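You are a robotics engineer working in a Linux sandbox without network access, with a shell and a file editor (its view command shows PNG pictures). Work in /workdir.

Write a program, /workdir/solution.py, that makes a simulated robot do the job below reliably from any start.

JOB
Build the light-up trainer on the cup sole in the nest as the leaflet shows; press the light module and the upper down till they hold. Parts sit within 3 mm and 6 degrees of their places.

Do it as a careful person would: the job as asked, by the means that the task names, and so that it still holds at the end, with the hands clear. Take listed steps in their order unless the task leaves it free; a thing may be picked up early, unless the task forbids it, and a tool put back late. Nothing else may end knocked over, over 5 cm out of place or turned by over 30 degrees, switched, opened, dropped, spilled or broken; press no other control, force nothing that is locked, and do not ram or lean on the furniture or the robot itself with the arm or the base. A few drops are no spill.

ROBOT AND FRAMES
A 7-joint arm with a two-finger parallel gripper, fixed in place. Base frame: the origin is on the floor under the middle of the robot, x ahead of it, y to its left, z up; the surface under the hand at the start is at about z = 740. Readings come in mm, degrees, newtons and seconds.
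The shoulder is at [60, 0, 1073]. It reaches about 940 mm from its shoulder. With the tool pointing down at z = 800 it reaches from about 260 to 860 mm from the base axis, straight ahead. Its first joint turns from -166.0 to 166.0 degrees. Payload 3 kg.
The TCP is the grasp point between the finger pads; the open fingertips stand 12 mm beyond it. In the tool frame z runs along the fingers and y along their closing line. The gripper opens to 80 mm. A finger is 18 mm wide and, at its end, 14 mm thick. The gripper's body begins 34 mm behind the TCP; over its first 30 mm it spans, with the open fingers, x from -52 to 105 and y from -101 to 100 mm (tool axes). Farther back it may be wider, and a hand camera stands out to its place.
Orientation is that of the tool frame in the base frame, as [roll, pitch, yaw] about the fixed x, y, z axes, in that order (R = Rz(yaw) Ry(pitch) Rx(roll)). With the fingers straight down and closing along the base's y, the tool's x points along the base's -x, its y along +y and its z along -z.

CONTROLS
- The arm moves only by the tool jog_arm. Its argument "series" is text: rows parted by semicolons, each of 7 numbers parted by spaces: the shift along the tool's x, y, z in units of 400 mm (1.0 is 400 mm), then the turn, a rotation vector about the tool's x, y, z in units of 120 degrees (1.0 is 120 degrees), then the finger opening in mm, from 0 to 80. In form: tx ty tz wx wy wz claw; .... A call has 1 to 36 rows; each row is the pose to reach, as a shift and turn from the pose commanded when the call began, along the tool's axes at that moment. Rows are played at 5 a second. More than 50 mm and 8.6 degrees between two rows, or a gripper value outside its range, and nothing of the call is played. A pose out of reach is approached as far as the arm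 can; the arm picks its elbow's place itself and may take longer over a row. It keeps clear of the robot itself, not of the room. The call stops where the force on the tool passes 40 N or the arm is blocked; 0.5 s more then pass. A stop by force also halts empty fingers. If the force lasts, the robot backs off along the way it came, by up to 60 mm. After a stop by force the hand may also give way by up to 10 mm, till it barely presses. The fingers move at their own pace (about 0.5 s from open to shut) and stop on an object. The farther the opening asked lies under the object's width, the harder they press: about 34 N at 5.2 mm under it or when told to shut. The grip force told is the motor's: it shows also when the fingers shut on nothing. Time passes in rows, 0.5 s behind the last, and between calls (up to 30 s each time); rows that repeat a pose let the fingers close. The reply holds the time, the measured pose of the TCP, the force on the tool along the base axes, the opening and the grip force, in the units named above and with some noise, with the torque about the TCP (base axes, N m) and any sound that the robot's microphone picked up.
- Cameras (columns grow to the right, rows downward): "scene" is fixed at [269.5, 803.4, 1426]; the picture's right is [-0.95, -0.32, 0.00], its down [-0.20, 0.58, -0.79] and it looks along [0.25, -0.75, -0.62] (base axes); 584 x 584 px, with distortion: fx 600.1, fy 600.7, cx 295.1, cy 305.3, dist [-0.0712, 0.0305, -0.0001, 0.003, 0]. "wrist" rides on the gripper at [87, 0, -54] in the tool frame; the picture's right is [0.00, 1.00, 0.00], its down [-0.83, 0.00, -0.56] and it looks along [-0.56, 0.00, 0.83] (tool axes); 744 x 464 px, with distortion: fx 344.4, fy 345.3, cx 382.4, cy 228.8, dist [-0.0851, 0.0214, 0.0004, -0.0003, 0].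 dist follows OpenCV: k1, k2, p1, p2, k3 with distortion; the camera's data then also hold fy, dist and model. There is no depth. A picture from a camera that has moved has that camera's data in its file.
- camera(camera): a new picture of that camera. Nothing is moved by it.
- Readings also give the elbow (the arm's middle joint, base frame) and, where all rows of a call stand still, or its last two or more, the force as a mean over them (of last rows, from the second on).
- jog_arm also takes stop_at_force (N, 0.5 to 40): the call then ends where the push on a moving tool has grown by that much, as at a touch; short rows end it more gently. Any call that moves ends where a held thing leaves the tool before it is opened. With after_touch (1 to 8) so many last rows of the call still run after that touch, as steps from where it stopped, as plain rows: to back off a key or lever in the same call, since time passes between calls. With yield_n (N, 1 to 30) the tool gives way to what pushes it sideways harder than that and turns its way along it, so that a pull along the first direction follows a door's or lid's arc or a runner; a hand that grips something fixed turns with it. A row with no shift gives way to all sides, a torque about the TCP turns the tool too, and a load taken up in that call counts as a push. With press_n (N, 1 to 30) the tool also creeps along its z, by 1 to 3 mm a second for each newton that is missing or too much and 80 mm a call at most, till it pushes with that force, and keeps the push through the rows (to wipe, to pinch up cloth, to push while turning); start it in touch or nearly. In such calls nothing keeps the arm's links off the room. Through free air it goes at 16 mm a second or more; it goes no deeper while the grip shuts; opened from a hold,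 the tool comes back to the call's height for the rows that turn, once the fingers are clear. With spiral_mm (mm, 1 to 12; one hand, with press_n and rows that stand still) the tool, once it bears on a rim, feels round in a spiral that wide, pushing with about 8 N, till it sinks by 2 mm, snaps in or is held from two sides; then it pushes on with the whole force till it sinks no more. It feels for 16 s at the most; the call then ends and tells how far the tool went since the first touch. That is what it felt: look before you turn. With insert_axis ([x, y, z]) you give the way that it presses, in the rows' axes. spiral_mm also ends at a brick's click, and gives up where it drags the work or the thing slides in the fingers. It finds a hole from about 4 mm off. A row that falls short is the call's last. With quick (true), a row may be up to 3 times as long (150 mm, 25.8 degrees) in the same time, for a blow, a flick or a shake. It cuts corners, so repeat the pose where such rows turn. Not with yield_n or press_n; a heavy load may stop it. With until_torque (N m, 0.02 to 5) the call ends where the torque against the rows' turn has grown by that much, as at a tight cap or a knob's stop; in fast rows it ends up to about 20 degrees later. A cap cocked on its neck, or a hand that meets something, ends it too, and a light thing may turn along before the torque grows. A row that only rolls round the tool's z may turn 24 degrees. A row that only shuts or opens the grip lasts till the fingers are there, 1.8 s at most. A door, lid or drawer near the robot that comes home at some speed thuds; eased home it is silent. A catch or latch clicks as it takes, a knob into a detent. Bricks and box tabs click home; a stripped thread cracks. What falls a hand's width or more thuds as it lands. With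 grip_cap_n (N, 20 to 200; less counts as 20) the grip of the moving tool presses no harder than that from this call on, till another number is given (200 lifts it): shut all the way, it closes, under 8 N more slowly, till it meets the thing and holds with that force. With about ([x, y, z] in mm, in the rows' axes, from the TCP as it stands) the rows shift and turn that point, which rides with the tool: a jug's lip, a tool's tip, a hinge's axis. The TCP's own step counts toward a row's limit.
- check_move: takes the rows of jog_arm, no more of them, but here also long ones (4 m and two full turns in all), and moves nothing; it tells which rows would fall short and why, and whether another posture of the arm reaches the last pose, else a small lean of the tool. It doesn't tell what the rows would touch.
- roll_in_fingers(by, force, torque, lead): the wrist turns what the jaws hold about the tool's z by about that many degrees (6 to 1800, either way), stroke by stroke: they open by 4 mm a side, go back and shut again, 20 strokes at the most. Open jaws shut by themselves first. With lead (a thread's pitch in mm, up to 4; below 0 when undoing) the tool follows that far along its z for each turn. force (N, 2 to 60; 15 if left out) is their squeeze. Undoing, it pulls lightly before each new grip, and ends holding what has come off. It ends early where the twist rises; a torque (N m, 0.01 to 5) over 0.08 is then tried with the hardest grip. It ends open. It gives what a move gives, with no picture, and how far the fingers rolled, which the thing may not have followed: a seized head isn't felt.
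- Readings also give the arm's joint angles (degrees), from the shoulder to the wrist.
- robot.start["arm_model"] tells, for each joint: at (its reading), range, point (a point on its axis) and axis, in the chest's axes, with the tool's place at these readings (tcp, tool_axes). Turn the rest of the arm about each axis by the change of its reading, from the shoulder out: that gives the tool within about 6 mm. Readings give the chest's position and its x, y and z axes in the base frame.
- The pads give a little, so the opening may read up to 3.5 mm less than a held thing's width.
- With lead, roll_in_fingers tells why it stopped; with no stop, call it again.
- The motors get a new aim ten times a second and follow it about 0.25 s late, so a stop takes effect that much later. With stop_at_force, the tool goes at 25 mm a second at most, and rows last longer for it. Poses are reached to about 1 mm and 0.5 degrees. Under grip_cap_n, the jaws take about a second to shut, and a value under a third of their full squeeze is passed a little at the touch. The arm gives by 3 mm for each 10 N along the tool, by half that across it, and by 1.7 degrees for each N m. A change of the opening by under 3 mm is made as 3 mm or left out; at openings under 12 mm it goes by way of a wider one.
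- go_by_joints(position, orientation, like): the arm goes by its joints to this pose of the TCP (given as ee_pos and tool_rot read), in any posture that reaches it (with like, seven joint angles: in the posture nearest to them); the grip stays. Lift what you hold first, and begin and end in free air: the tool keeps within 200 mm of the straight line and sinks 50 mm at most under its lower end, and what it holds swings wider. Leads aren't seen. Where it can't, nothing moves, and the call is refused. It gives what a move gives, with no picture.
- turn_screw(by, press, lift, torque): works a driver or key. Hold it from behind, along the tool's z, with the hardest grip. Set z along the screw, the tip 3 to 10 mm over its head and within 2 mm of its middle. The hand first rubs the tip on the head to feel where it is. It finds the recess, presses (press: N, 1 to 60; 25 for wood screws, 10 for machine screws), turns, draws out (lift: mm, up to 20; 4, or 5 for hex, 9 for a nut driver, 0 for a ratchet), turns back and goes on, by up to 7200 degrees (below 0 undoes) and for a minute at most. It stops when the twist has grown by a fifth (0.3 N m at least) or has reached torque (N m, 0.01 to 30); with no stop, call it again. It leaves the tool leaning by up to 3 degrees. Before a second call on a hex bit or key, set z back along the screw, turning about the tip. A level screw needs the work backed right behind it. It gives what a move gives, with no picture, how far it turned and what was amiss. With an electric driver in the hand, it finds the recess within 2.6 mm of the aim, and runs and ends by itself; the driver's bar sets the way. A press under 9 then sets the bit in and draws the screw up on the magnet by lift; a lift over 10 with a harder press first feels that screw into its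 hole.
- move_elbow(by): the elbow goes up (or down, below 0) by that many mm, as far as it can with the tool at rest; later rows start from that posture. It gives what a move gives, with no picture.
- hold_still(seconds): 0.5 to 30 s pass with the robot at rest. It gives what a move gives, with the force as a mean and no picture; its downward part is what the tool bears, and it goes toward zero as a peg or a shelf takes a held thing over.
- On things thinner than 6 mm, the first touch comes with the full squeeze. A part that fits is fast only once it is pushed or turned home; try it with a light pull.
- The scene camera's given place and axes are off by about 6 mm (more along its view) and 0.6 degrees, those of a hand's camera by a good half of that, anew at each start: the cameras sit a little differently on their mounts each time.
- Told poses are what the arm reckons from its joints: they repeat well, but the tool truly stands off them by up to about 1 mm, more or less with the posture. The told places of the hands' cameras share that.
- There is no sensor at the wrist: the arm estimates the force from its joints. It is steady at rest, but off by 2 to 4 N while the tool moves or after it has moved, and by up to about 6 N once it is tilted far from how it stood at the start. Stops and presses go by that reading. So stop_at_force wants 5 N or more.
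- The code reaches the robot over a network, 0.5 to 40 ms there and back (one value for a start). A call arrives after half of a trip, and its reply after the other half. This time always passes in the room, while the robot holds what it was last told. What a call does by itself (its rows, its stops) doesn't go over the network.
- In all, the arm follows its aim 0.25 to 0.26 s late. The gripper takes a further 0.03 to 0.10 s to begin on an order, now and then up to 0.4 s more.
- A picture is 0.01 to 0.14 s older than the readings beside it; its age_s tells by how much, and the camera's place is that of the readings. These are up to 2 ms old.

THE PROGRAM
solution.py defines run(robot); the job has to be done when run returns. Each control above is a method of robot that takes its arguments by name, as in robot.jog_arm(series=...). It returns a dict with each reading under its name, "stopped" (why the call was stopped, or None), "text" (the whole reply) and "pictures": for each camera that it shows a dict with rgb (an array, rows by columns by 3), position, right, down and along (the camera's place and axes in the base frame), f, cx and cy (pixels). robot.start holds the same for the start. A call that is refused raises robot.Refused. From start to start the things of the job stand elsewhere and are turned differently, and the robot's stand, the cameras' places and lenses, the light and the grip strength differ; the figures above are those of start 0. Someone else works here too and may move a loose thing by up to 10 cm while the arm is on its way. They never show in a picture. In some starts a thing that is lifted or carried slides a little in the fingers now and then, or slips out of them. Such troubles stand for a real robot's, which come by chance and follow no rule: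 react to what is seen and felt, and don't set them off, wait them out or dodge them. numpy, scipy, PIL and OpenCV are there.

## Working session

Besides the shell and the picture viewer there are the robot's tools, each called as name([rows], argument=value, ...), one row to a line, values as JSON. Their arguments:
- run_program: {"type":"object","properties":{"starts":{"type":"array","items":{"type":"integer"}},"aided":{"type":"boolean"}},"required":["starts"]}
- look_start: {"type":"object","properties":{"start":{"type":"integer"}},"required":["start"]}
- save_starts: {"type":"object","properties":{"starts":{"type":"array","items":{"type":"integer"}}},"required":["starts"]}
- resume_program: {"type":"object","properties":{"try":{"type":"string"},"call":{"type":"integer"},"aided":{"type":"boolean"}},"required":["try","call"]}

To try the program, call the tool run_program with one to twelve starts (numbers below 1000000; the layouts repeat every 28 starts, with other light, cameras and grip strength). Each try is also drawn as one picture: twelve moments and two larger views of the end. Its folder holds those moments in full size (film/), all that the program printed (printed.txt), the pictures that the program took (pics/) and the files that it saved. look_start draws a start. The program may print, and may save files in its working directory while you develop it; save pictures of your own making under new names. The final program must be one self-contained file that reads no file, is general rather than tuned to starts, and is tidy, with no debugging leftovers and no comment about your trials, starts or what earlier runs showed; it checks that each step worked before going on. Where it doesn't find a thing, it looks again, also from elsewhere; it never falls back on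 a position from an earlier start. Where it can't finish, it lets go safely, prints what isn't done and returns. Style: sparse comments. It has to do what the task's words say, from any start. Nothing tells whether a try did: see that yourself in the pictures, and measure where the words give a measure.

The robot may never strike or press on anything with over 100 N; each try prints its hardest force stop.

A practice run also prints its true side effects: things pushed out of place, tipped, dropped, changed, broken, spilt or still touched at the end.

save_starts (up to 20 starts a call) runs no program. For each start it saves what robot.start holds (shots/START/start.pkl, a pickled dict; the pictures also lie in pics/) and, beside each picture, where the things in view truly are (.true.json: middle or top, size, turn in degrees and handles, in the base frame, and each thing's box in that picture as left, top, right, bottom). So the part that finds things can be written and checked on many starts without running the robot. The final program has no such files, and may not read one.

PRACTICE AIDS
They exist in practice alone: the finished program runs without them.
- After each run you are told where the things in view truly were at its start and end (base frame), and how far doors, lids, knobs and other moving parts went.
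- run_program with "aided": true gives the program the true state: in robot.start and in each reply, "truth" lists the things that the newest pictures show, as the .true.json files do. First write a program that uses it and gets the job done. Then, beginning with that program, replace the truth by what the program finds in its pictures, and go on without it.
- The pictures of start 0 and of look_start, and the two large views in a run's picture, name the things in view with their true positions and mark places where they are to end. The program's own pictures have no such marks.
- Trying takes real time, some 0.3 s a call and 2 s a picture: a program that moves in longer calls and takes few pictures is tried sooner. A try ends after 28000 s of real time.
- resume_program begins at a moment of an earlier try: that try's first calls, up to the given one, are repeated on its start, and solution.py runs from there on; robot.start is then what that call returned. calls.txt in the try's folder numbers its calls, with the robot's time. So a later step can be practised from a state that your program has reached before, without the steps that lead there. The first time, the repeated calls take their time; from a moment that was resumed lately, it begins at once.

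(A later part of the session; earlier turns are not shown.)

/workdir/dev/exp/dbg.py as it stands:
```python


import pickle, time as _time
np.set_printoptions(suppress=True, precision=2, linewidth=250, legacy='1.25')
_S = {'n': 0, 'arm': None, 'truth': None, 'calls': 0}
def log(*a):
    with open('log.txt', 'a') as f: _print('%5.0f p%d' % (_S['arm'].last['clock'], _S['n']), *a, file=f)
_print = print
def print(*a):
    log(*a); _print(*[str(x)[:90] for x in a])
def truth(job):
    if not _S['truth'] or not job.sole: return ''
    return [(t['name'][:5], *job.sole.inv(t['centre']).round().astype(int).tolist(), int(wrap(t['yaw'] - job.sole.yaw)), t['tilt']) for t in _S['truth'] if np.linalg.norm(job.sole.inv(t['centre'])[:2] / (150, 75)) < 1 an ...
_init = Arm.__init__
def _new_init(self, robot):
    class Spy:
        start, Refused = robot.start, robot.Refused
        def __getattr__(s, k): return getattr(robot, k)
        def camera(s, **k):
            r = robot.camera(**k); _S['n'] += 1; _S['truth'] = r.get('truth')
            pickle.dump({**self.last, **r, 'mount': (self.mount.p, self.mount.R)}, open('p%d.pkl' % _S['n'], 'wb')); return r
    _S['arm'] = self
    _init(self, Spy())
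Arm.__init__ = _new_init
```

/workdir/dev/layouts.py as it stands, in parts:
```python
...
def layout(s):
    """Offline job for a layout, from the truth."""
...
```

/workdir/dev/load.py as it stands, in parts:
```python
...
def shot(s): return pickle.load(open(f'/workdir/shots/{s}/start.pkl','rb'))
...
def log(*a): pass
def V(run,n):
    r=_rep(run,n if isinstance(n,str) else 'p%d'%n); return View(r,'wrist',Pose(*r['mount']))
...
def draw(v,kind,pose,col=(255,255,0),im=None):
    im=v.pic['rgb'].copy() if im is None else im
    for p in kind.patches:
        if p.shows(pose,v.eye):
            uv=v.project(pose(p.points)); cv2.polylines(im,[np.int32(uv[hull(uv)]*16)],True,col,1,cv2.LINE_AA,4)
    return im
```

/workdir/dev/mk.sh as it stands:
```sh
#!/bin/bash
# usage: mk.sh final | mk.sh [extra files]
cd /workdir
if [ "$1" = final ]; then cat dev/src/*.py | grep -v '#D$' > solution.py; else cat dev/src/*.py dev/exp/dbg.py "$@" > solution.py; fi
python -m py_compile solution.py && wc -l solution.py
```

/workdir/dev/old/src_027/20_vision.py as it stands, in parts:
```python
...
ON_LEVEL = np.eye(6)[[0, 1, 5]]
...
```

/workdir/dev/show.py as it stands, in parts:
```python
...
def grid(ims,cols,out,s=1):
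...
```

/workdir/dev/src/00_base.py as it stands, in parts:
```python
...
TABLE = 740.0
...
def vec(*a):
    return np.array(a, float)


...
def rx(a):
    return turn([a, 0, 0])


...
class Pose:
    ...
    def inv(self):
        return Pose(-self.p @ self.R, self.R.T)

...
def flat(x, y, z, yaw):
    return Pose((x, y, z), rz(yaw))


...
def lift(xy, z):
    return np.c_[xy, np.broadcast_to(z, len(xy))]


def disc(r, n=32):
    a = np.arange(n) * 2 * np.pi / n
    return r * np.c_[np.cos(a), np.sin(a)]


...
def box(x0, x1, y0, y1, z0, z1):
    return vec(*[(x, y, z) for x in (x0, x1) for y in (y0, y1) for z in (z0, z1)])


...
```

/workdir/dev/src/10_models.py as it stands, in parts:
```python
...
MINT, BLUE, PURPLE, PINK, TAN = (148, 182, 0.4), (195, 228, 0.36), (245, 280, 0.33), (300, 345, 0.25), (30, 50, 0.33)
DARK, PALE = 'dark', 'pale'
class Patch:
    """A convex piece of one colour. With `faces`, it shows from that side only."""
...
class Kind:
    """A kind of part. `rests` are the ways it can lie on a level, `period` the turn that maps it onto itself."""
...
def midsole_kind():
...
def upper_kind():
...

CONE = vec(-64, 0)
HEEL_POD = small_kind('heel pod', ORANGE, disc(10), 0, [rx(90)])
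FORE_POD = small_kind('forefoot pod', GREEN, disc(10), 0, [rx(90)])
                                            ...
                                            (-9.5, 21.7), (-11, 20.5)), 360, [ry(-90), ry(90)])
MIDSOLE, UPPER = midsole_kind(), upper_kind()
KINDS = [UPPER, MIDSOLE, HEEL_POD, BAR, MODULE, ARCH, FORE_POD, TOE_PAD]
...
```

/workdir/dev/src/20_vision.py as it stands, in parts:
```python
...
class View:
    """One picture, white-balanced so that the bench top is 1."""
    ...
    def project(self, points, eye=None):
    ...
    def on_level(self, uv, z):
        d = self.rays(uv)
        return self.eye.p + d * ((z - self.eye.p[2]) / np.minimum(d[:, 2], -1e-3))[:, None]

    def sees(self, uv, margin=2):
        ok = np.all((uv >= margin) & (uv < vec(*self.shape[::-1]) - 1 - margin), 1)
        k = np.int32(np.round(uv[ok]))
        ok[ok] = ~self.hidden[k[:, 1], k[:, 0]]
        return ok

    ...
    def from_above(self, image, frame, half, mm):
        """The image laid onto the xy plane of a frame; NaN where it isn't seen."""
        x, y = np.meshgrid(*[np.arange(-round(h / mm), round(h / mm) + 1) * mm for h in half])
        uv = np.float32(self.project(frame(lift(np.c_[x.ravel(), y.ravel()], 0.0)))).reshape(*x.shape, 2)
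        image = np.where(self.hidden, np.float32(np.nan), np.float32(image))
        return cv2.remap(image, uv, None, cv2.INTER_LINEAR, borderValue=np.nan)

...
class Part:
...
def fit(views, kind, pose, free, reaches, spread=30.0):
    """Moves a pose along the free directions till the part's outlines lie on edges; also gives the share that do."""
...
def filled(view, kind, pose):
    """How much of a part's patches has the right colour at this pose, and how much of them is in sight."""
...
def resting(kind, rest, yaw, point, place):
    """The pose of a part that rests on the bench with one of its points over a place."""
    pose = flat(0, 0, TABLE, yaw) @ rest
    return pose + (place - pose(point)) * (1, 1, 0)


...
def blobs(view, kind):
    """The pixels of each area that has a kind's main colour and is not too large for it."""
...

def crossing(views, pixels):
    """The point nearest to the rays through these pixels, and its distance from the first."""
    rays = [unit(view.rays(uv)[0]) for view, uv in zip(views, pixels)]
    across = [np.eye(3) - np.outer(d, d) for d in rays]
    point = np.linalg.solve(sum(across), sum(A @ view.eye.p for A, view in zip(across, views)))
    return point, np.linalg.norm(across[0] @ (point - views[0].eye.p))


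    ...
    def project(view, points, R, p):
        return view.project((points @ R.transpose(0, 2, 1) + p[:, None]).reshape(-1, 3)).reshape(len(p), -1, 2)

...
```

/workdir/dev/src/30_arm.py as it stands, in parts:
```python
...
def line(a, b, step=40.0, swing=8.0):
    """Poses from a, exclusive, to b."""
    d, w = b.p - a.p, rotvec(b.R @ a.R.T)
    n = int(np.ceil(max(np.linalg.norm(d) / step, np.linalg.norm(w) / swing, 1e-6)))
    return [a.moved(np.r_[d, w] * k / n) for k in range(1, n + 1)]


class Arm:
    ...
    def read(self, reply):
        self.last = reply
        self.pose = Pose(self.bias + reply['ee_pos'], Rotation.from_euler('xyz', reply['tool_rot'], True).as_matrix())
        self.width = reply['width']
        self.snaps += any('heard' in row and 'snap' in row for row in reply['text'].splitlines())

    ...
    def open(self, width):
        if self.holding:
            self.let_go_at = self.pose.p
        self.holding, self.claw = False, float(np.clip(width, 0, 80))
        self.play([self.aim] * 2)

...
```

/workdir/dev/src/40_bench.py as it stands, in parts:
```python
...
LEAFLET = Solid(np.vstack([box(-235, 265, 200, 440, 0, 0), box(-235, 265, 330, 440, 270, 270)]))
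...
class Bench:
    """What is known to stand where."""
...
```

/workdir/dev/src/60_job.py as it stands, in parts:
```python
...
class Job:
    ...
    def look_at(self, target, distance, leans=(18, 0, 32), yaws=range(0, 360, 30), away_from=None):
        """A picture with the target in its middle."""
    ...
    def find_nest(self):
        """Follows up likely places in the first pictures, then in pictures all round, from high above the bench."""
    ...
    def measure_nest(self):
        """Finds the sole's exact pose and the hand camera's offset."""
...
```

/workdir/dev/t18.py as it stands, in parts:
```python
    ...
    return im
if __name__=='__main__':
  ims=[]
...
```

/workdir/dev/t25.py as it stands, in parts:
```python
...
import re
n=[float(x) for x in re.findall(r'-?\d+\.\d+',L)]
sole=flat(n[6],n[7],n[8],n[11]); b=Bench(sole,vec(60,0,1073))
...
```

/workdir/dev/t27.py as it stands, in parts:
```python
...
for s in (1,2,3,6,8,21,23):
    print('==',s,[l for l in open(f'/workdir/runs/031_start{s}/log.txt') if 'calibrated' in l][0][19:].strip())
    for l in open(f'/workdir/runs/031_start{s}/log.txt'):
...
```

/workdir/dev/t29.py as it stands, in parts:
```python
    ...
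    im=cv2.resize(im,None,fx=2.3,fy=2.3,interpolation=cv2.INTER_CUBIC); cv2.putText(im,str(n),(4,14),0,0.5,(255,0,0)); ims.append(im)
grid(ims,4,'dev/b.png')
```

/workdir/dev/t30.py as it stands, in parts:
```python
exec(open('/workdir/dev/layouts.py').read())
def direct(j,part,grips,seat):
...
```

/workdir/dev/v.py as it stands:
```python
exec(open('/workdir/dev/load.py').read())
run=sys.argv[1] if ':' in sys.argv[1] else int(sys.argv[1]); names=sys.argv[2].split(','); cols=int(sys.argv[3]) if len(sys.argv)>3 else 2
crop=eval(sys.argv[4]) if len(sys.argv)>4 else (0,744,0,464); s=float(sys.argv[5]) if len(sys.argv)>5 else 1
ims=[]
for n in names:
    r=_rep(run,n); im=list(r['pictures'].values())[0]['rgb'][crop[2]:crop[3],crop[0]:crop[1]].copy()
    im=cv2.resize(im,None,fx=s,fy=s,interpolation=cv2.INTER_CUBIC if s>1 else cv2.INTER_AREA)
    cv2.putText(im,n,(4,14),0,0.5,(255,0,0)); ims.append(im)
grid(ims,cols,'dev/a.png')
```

View /workdir/dev/a.png

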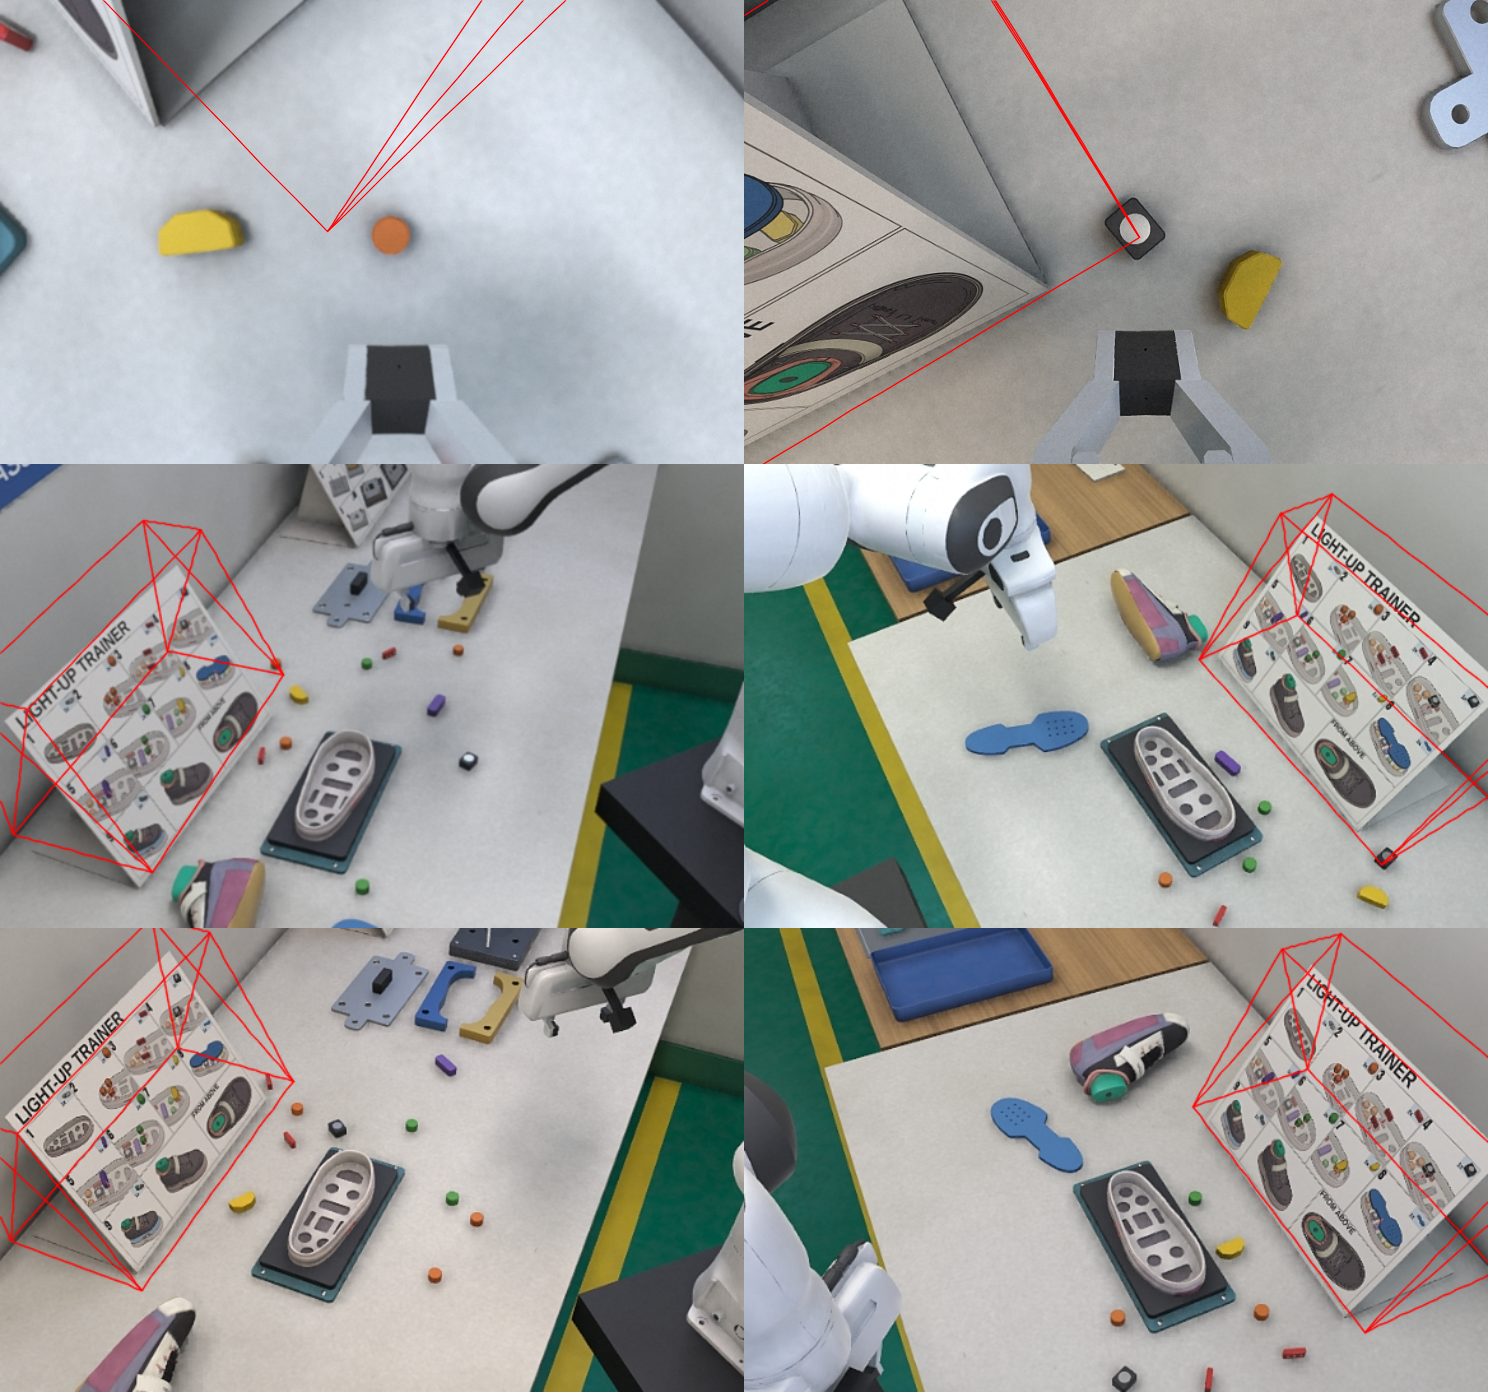

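```bash
cd /workdir; cat > dev/t31.py <<'E'
exec(open('/workdir/dev/layouts.py').read())
import re
def sole_of(run):
    r,s=run.split(':'); l=[l for l in open(f'/workdir/runs/{int(r):03d}_start{s}/log.txt') if 'calibrated' in l][0]
    a=list(map(float,re.findall(r'-?\d+\.\d+',l))); return flat(*a[6:9],a[11])
if __name__=='__main__':
  ims=[]
  for run in ('31:1','31:2','31:3','31:8','31:14','31:19','31:21','31:23'):
    B=Bench(sole_of(run),vec(60,0,1073)); row=[]
    for cx in (-225,215):
        best=None
        for n in range(7,15):
            v=V(run,n); uv=v.project(B.frame((cx,205,0)))
            if v.sees(uv,40)[0] and v.eye.p@B.frame.R[:,1]<B.frame((cx,205,0))@B.frame.R[:,1]+150:
                d=np.linalg.norm(v.eye.p-B.frame((cx,205,0)))
                if best is None or d<best[0]: best=(d,v)
        im=np.zeros((241,241,3),np.uint8)
        if best:
            v=best[1]; im=np.uint8(np.nan_to_num(np.dstack([v.from_above(v.pic['rgb'][...,k],B.frame@Pose((cx,205,0)),(60,60),0.5) for k in range(3)])))[::-1].copy()
        for t in range(0,241,40): cv2.line(im,(t,0),(t,240),(255,0,0) if t==120 else (0,160,255),1); cv2.line(im,(0,t),(240,t),(255,0,0) if t==120 else (0,160,255),1)
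        cv2.putText(im,run+' %d'%cx,(4,14),0,0.5,(255,0,0)); ims.append(im)
  grid(ims,6,'dev/a.png')
E
python dev/t31.py
```

```text
(no output)
```

View /workdir/dev/a.png

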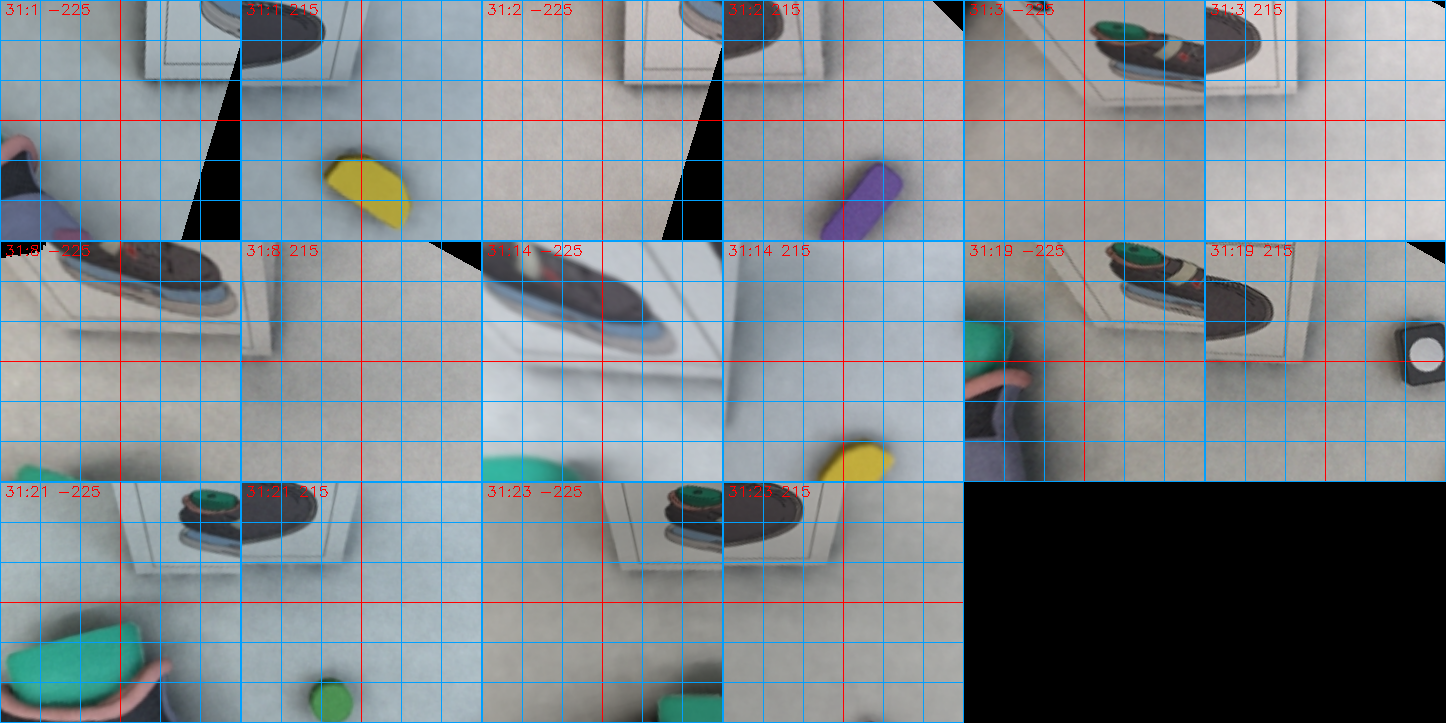

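```bash
cd /workdir; cat > dev/t32.py <<'E'
__name__='x'
exec(open('/workdir/dev/t31.py').read())
from scipy.optimize import minimize
run='31:21'; B=Bench(sole_of(run),vec(60,0,1073))
views=[]
for n in range(1,76):
    v=V(run,n); uv=v.project(B.frame([(x,225+0.5*z,z) for x in (-150,0,150) for z in (30,120,210)]))
    k=v.sees(uv).sum()
    if k>=4 and n>6: views.append((k,n,v))
print([(k,n) for k,n,v in views])
views=[v for k,n,v in sorted(views,key=lambda t:-t[0])[:6]]
def board(x): return B.frame@flat(-5,x[0],0,x[1])@Pose(R=rx(x[2]))@Pose((0,150,0))
def rect(v,x,mm=2,half=(200,140)): 
    g=v.from_above(v.grey-cv2.GaussianBlur(v.grey,(0,0),8),board(x),half,mm); return g
def cost(x):
    G=[rect(v,x) for v in views]; c=0
    for a,b in combinations(G,2):
        ok=np.isfinite(a)&np.isfinite(b)
        if ok.sum()>500: c-=np.corrcoef(a[ok],b[ok])[0,1]
    return c
best=min(([y,0,t] for y in (215,220,225) for t in range(50,76,2)),key=cost)
r=minimize(cost,best,method='Nelder-Mead',options=dict(initial_simplex=vec(*best)+np.vstack([np.zeros(3),np.diag([3,0.5,1])]))); print(r.x,r.fun)
ims=[np.dstack([v.from_above(v.pic['rgb'][...,k],board(r.x),(240,170),0.5) for k in range(3)])[::-1] for v in views]
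im=np.uint8(np.nan_to_num(np.nanmedian(ims,0))).copy()
for t in range(-240,241,40): cv2.putText(im,str(t),(480+2*t,12),0,0.4,(255,0,0)); cv2.line(im,(480+2*t,0),(480+2*t,20),(255,0,0))
for t in range(0,321,40): cv2.putText(im,str(t),(0,640-2*t),0,0.4,(255,0,0)); cv2.line(im,(0,640-2*t),(40,640-2*t),(255,0,0))
cv2.imwrite('dev/a.png',im[...,::-1]); np.save('dev/leaf.npy',im)
E
python dev/t32.py
```

```text
[(np.int64(4), 7), (np.int64(4), 8), (np.int64(4), 12)]
[220.22  -0.98  50.08] -0.38315448877617275/workdir/dev/t32.py:24: RuntimeWarning: All-NaN slice encountered
  im=np.uint8(np.nan_to_num(np.nanmedian(ims,0))).copy()
```

View /workdir/dev/a.png

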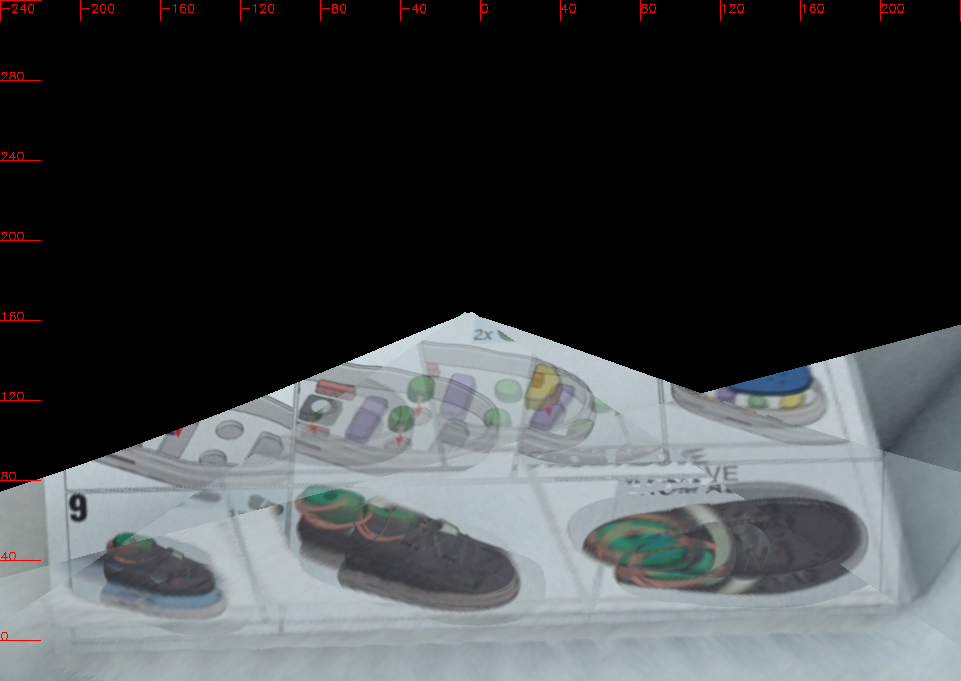

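```bash
cd /workdir; cat > dev/exp/e16.py <<'E'
def run(robot):
    job = Job(robot)
    job.find_nest(); job.measure_nest()
    job.arm.claw = 80
    for x, yaw, lean, d in ((-120, 90, -20, 330), (0, 90, -25, 380), (120, 90, -20, 330), (100, 130, -10, 350), (-100, 50, -10, 350), (230, 180, 0, 330)):
        try:
            job.look_at(job.bench.frame((x, 290, 110)), d, (lean, lean + 10), job.bench.frame.yaw + yaw + vec(0, 15, -15)); log('leaf', x)
        except Mishap as e: log(e)
E
dev/mk.sh dev/exp/e16.py
```

```text
1694 solution.py
```

run_program(starts=[3,16], aided=true)

```text
start 3: the program ran to its end; ended at 41 s after 25 calls; force stops 0; side effects: none; picture: runs/032_start3/film.png
truly, at the start (base frame, mm): heel pod middle [826.0, -256.0, 747.0], turned -33.0 degrees; heel pod middle [452.0, 39.0, 747.0], turned -115.0 degrees; heel pod middle [765.0, -264.0, 747.0], turned 73.0 degrees; forefoot pod middle [475.0, 134.0, 747.0], turned 78.0 degrees; forefoot pod middle [746.0, 48.0, 747.0], turned 25.0 degrees; light bar middle [417.0, -355.0, 747.0], turned -146.0 degrees; light bar middle [739.0, -210.0, 747.0], turned 105.0 degrees; arch support middle [526.0, -229.0, 747.0], turned 73.0 degrees; toe pad middle [677.0, -219.0, 748.0], turned -67.0 degrees; midsole middle [533.0, 383.0, 744.0], turned 18.0 degrees; light module middle [693.0, -157.0, 747.0], turned 69.0 degrees; lasted upper middle [828.0, 422.0, 774.0], turned 149.0 degrees; cup sole middle [611.0, 47.0, 766.0], turned -90.0 degrees
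truly, at the end (base frame, mm): heel pod middle [826.0, -256.0, 747.0], turned -33.0 degrees; heel pod middle [452.0, 39.0, 747.0], turned -115.0 degrees; heel pod middle [765.0, -264.0, 747.0], turned 73.0 degrees; forefoot pod middle [475.0, 134.0, 747.0], turned 78.0 degrees; forefoot pod middle [746.0, 48.0, 747.0], turned 25.0 degrees; light bar middle [417.0, -355.0, 747.0], turned -146.0 degrees; light bar middle [739.0, -210.0, 747.0], turned 105.0 degrees; arch support middle [526.0, -229.0, 747.0], turned 73.0 degrees; toe pad middle [677.0, -219.0, 748.0], turned -67.0 degrees; midsole middle [533.0, 383.0, 744.0], turned 18.0 degrees; light module middle [693.0, -157.0, 747.0], turned 69.0 degrees; lasted upper middle [828.0, 422.0, 774.0], turned 149.0 degrees; leaflet middle [921.0, 59.0, 873.0], turned -89.0 degrees; cup sole middle [611.0, 47.0, 766.0], turned -90.0 degrees

start 16: the program ran to its end; ended at 41 s after 25 calls; force stops 0; side effects: none; picture: runs/032_start16/film.png
truly, at the start (base frame, mm): heel pod middle [612.0, 440.0, 747.0], turned 96.0 degrees; heel pod middle [625.0, 238.0, 747.0], turned 139.0 degrees; heel pod middle [595.0, 362.0, 747.0], turned 112.0 degrees; forefoot pod middle [623.0, 542.0, 747.0], turned -116.0 degrees; forefoot pod middle [546.0, 145.0, 747.0], turned -65.0 degrees; light bar middle [464.0, 625.0, 747.0], turned -42.0 degrees; light bar middle [416.0, 392.0, 747.0], turned -2.0 degrees; arch support middle [644.0, 305.0, 747.0], turned -55.0 degrees; toe pad middle [746.0, 96.0, 748.0], turned -40.0 degrees; midsole middle [203.0, 524.0, 744.0], turned -31.0 degrees; light module middle [705.0, 384.0, 747.0], turned -22.0 degrees; lasted upper middle [347.0, 837.0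, 774.0], turned -167.0 degrees; cup sole middle [470.0, 465.0, 766.0], turned -45.0 degrees
truly, at the end (base frame, mm): heel pod middle [612.0, 440.0, 747.0], turned 96.0 degrees; heel pod middle [625.0, 238.0, 747.0], turned 139.0 degrees; heel pod middle [595.0, 362.0, 747.0], turned 112.0 degrees; forefoot pod middle [623.0, 542.0, 747.0], turned -116.0 degrees; forefoot pod middle [546.0, 145.0, 747.0], turned -65.0 degrees; light bar middle [464.0, 625.0, 747.0], turned -42.0 degrees; light bar middle [416.0, 392.0, 747.0], turned -2.0 degrees; arch support middle [644.0, 305.0, 747.0], turned -55.0 degrees; toe pad middle [746.0, 96.0, 748.0], turned -40.0 degrees; midsole middle [203.0, 524.0, 744.0], turned -31.0 degrees; light module middle [705.0, 384.0, 747.0], turned -22.0 degrees; lasted upper middle [347.0, 837.0, 774.0], turned -167.0 degrees; leaflet middle [706.0, 663.0, 873.0], turned -44.0 degrees; cup sole middle [470.0, 465.0, 766.0], turned -45.0 degrees
```

```bash
cd /workdir; cat runs/032_start16/log.txt | cut -c1-150; cat > dev/t32.py <<'E'
__name__='x'
exec(open('/workdir/dev/t31.py').read())
from scipy.optimize import minimize
run='32:3'; B=Bench(sole_of(run),vec(60,0,1073))
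views=[V(run,n) for n in range(7,12)]
def board(x): return B.frame@flat(-9,x[0],0,x[1])@Pose(R=rx(x[2]))@Pose((0,150,0))
H=[v.grey-cv2.GaussianBlur(v.grey,(0,0),8) for v in views]
def cost(x):
    G=[v.from_above(h,board(x),(190,130),2) for v,h in zip(views,H)]; c=0
    for a,b in combinations(G,2):
        ok=np.isfinite(a)&np.isfinite(b)
        if ok.sum()>500: c-=np.corrcoef(a[ok],b[ok])[0,1]
    return c
best=min(([y,1,t] for y in (210,215,220,225) for t in range(50,80,2)),key=cost)
r=minimize(cost,best,method='Nelder-Mead',options=dict(initial_simplex=vec(*best)+np.vstack([np.zeros(3),np.diag([3,0.5,1])]))); print(r.x,r.fun, B.frame.inv((921,59,873)))
ims=[np.dstack([v.from_above(v.pic['rgb'][...,k],board(r.x),(240,170),0.5) for k in range(3)])[::-1] for v in views]
im=np.uint8(np.nan_to_num(np.nanmedian(ims,0))).copy(); np.save('dev/leaf.npy',im)
for t in range(-240,241,40): cv2.putText(im,str(t),(480+2*t,12),0,0.4,(255,0,0)); cv2.line(im,(480+2*t,0),(480+2*t,20),(255,0,0))
for t in range(0,321,40): cv2.putText(im,str(t),(0,640-2*t),0,0.4,(255,0,0)); cv2.line(im,(0,640-2*t),(40,640-2*t),(255,0,0))
cv2.imwrite('dev/b.png',im[...,::-1])
E
python dev/t32.py; python dev/v.py 32:3 p7,p8,p10,p12 2
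```

```text
    3 p1 nest 0.66788447 (467.8 466.5 761.6 | 0.0 0.0 -46.0)
   23 p6 calibrated (-4.1 -1.3 -14.9 | -0.0 0.4 0.1) (468.4 464.1 760.8 | 0.0 0.0 -45.0) 0.10752204380952893
   30 p7 leaf -120
   32 p8 leaf 0
   35 p9 leaf 120
   38 p10 leaf 100
   41 p11 leaf -100
   41 p11 no place to look from
[211.97   1.1   60.05] -9.539303372727932 [-12.  310.8 133. ]Traceback (most recent call last):
  File "/workdir/dev/v.py", line 6, in <module>
    r=_rep(run,n); im=list(r['pictures'].values())[0]['rgb'][crop[2]:crop[3],crop[0]:crop[1]].copy()
  File "<string>", line 6, in rep
IndexError: list index out of range
```

View /workdir/dev/b.png

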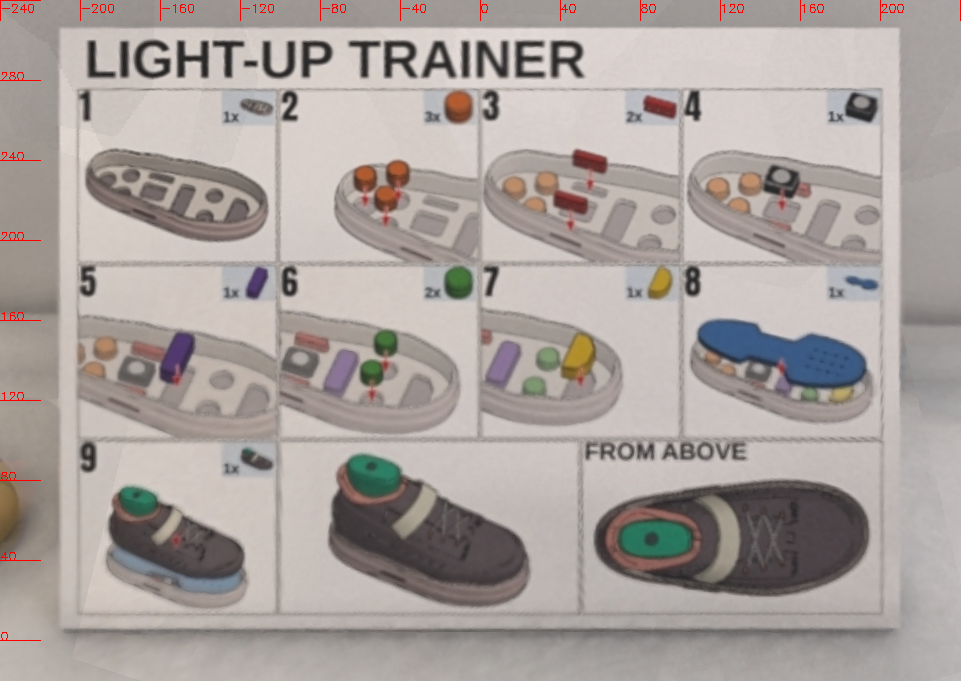

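View /workdir/dev/a.png

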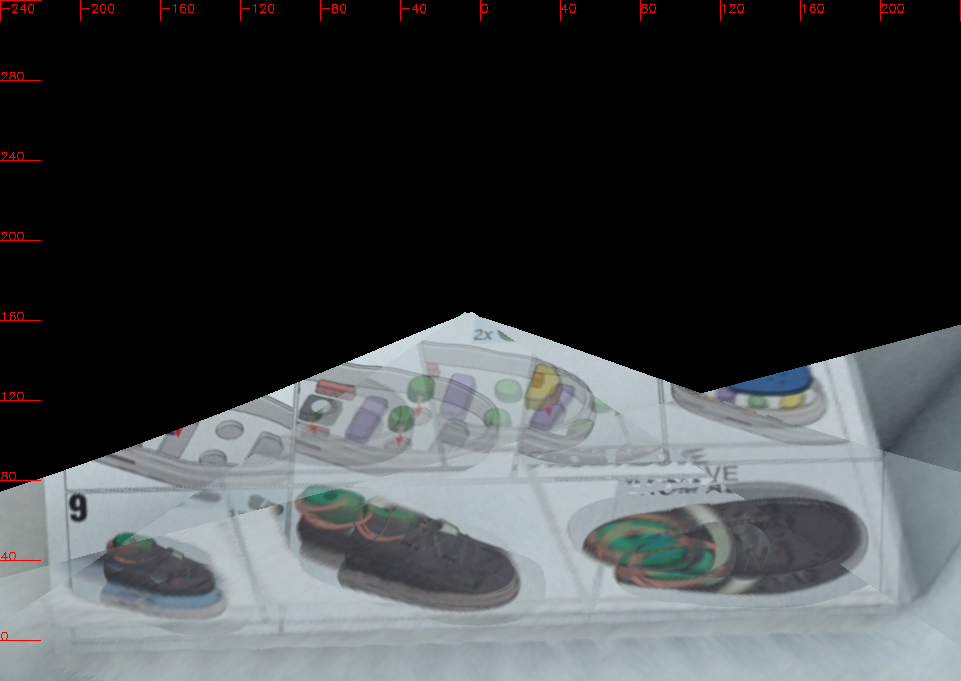

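```bash
cd /workdir; python - <<'E'
p='dev/src/10_models.py'; s=open(p).read()
s=s.replace('''CONE = vec(-64, 0)
''','''def leaflet_kind():
    """The leaflet on its stand, known by the drawings of the last's cone, the midsole and the shoe from above."""
    board = Pose(R=rx(60))
    drawings = [(MINT, -53, 82.5, 14, 10, -15), (MINT, 87.5, 50.5, 19, 10, 0), (MINT, -171, 70, 10, 7, -10),
                (BLUE, 126, 150, 17, 10, -12), (BLUE, 169, 139, 24, 13, -12), (DARK, 126, 51, 69, 28.5, 0)]
    patches = [Patch(colour, (board @ flat(x, y, 0, yaw))(lift(disc(1, 24) * (a, b), 0.0)))
               for colour, x, y, a, b, yaw in drawings]
    stand = np.vstack([board(box(-212, 212, 0, 308, -6, 2)), box(-212, 212, 195, 195, 0, 0)])
    return Kind('leaflet', stand, patches, [Pose()])


CONE = vec(-64, 0)
''')
s=s.replace("MIDSOLE, UPPER = midsole_kind(), upper_kind()","MIDSOLE, UPPER, LEAFLET = midsole_kind(), upper_kind(), leaflet_kind()")
open(p,'w').write(s)
p='dev/src/20_vision.py'; s=open(p).read()
s=s.replace('''def crossing(views, pixels):''','''def find_leaflet(view, yaw):
    """The leaflet, standing about this way round, or None."""
    poses = [resting(LEAFLET, Pose(), yaw + off, mark.middle, view.on_level(blob.mean(0), TABLE + mark.middle[2])[0])
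             for blob, mark, off in product(blobs(view, LEAFLET), LEAFLET.patches[:3], range(-20, 21, 2))]
    if poses:
        pose = max(poses, key=lambda p: np.prod(filled(view, LEAFLET, p)))
        pose, share = fit([view], LEAFLET, pose, ON_LEVEL, (8, 5, 3))
        log('leaflet', pose, np.round([*filled(view, LEAFLET, pose), share], 2))  #D
        if np.prod(filled(view, LEAFLET, pose)) > 0.6 and share > 0.4:
            return Part(LEAFLET, pose)
    return None


def crossing(views, pixels):''')
open(p,'w').write(s)
p='dev/src/40_bench.py'; s=open(p).read()
s=s.replace("LEAFLET","BACKDROP")
open(p,'w').write(s)
E
cat > dev/t33.py <<'E'
__name__='x'
exec(open('/workdir/dev/t31.py').read().split("if __name__")[0])
def log(*a): print('   ',*a[2:],end=' ')
ims=[]
for run in ('32:3','32:16'):
    B=Bench(sole_of(run),vec(60,0,1073))
    for n in range(7,12):
        v=V(run,n); L=find_leaflet(v,B.frame.yaw); print(run,n,L and B.frame.inv@L.pose, L and L.pose((0,98,133)))
        if n==8 and L: ims.append(draw(v,LEAFLET,L.pose))
grid(ims,2,'dev/a.png')
R={}
for s in range(28):
    j=layout(s); v=View(shot(s),'scene'); L=find_leaflet(v,j.bench.frame.yaw); print(s,L and j.bench.frame.inv@L.pose, j.bench.frame.inv(j.arm.shoulder).round()); R[s]=L and (L.pose.p,L.pose.R)
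pickle.dump(R,open('dev/leaflets.pkl','wb'))
E
python dev/t33.py
```

```text
    [0.89 1.   0.8 ] 32:3 7 (-8.9 212.5 0.0 | 0.0 0.0 1.1) [920.66  57.76 873.  ]
    [0.82 1.   0.86] 32:3 8 (-9.2 211.9 0.0 | 0.0 0.0 1.0) [920.07  57.92 873.  ]
    [0.9  1.   0.84] 32:3 9 (-9.2 211.7 0.0 | 0.0 0.0 1.1) [919.85  58.07 873.  ]
    [0.85 1.   0.86] 32:3 10 (-9.0 212.0 0.0 | 0.0 0.0 1.1) [920.16  57.77 873.  ]
    [0.86 1.   0.91] 32:3 11 (-9.0 212.1 0.0 | 0.0 0.0 1.0) [920.26  57.71 873.  ]
    [0.84 0.94 0.82] 32:16 7 (28.7 208.7 0.0 | 0.0 0.0 0.9) [704.48 661.77 873.  ]
    [0.84 1.   0.88] 32:16 8 (28.7 208.3 0.0 | 0.0 0.0 0.9) [704.12 661.48 873.  ]
    [0.9  1.   0.87] 32:16 9 (29.2 208.5 0.0 | 0.0 0.0 1.0) [704.51 661.39 873.  ]
    [0.89 1.   0.88] 32:16 10 (29.2 208.6 0.0 | 0.0 0.0 1.0) [704.68 661.4  873.  ]
    [0.84 1.   0.91] 32:16 11 (29.5 209.1 0.0 | 0.0 0.0 1.0) [705.14 661.6  873.  ]
    [0.69 1.   0.88] 0 (29.4 230.0 0.0 | 0.0 0.0 -0.5) [  34. -558.  333.]
    [0.77 1.   0.94] 1 (-11.9 225.3 0.0 | 0.0 0.0 -0.1) [  39. -618.  333.]
    [0.72 1.   0.95] 2 (-2.4 227.3 0.0 | 0.0 0.0 0.4) [ -60. -617.  333.]
    [0.75 1.   0.95] 3 (-14.0 203.7 0.0 | 0.0 0.0 0.9) [  48. -550.  333.]
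    [0.76 1.   0.92] 4 (-5.0 216.0 0.0 | 0.0 0.0 3.7) [   7. -610.  333.]
    [0.66 1.   0.98] 5 (-13.0 206.1 0.0 | 0.0 0.0 2.2) [   5. -567.  333.]
    [0.74 1.   0.93] 6 (-37.0 216.6 0.0 | 0.0 0.0 -2.7) [ 190. -617.  333.]
    [0.71 1.   0.94] 7 (-2.6 239.6 0.0 | 0.0 0.0 -0.0) [ -60. -617.  333.]
    [0.73 1.   0.95] 8 (-29.1 221.7 0.0 | 0.0 0.0 -1.8) [  98. -650.  333.]
    [0.77 1.   0.93] 9 (-52.7 211.9 0.0 | 0.0 0.0 3.4) [  -2. -650.  333.]
    [0.79 1.   0.92] 10 (39.2 210.8 0.0 | 0.0 0.0 4.7) [  98. -550.  333.]
    [0.73 1.   0.94] 11 (-8.6 201.3 0.0 | 0.0 0.0 0.4) [ -11. -617.  333.]
    [0.8 1.  0.2] 12 None [  -5. -676.  333.]
    [0.81 1.   0.17] 13 None [ 139. -617.  333.]
    [0.7  1.   0.96] 14 (-60.2 183.9 0.0 | 0.0 0.0 -4.0) [ 240. -617.  333.]
    [0.76 1.   0.95] 15 (-15.9 213.6 0.0 | 0.0 0.0 3.7) [  -3. -619.  333.]
    [0.73 1.   0.96] 16 (21.5 196.9 0.0 | 0.0 0.0 1.4) [  40. -618.  333.]
    [0.59 1.   0.81] 17 None [ 190. -667.  333.]
    [0.69 1.   0.97] 18 (4.7 211.8 0.0 | 0.0 0.0 0.3) [  -2. -550.  333.]
    [0.77 1.   0.94] 19 (-8.3 213.7 0.0 | 0.0 0.0 -3.5) [  98. -550.  333.]
    [0.76 1.   0.96] 20 (-3.7 218.4 0.0 | 0.0 0.0 0.0) [ 113. -596.  333.]
    [0.79 1.   0.89] 21 (7.7 228.6 0.0 | 0.0 0.0 -0.1) [ 139. -617.  333.]
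    [0.71 0.83 0.18] 22 None [  48. -550.  333.]
    [0.7  1.   0.84] 23 (7.8 223.3 0.0 | 0.0 0.0 -0.6) [  90. -618.  333.]
    [0.66 1.   0.91] 24 (-16.1 242.8 0.0 | 0.0 0.0 0.8) [  40. -667.  333.]
    [0.75 1.   0.96] 25 (-1.6 221.3 0.0 | 0.0 0.0 0.2) [  88. -604.  333.]
    [0.67 1.   0.9 ] 26 (16.3 214.4 0.0 | 0.0 0.0 -3.1) [ -29. -618.  333.]
    [0.69 1.   0.94] 27 (0.4 223.8 0.0 | 0.0 0.0 -0.3) [  89. -682.  333.]
```

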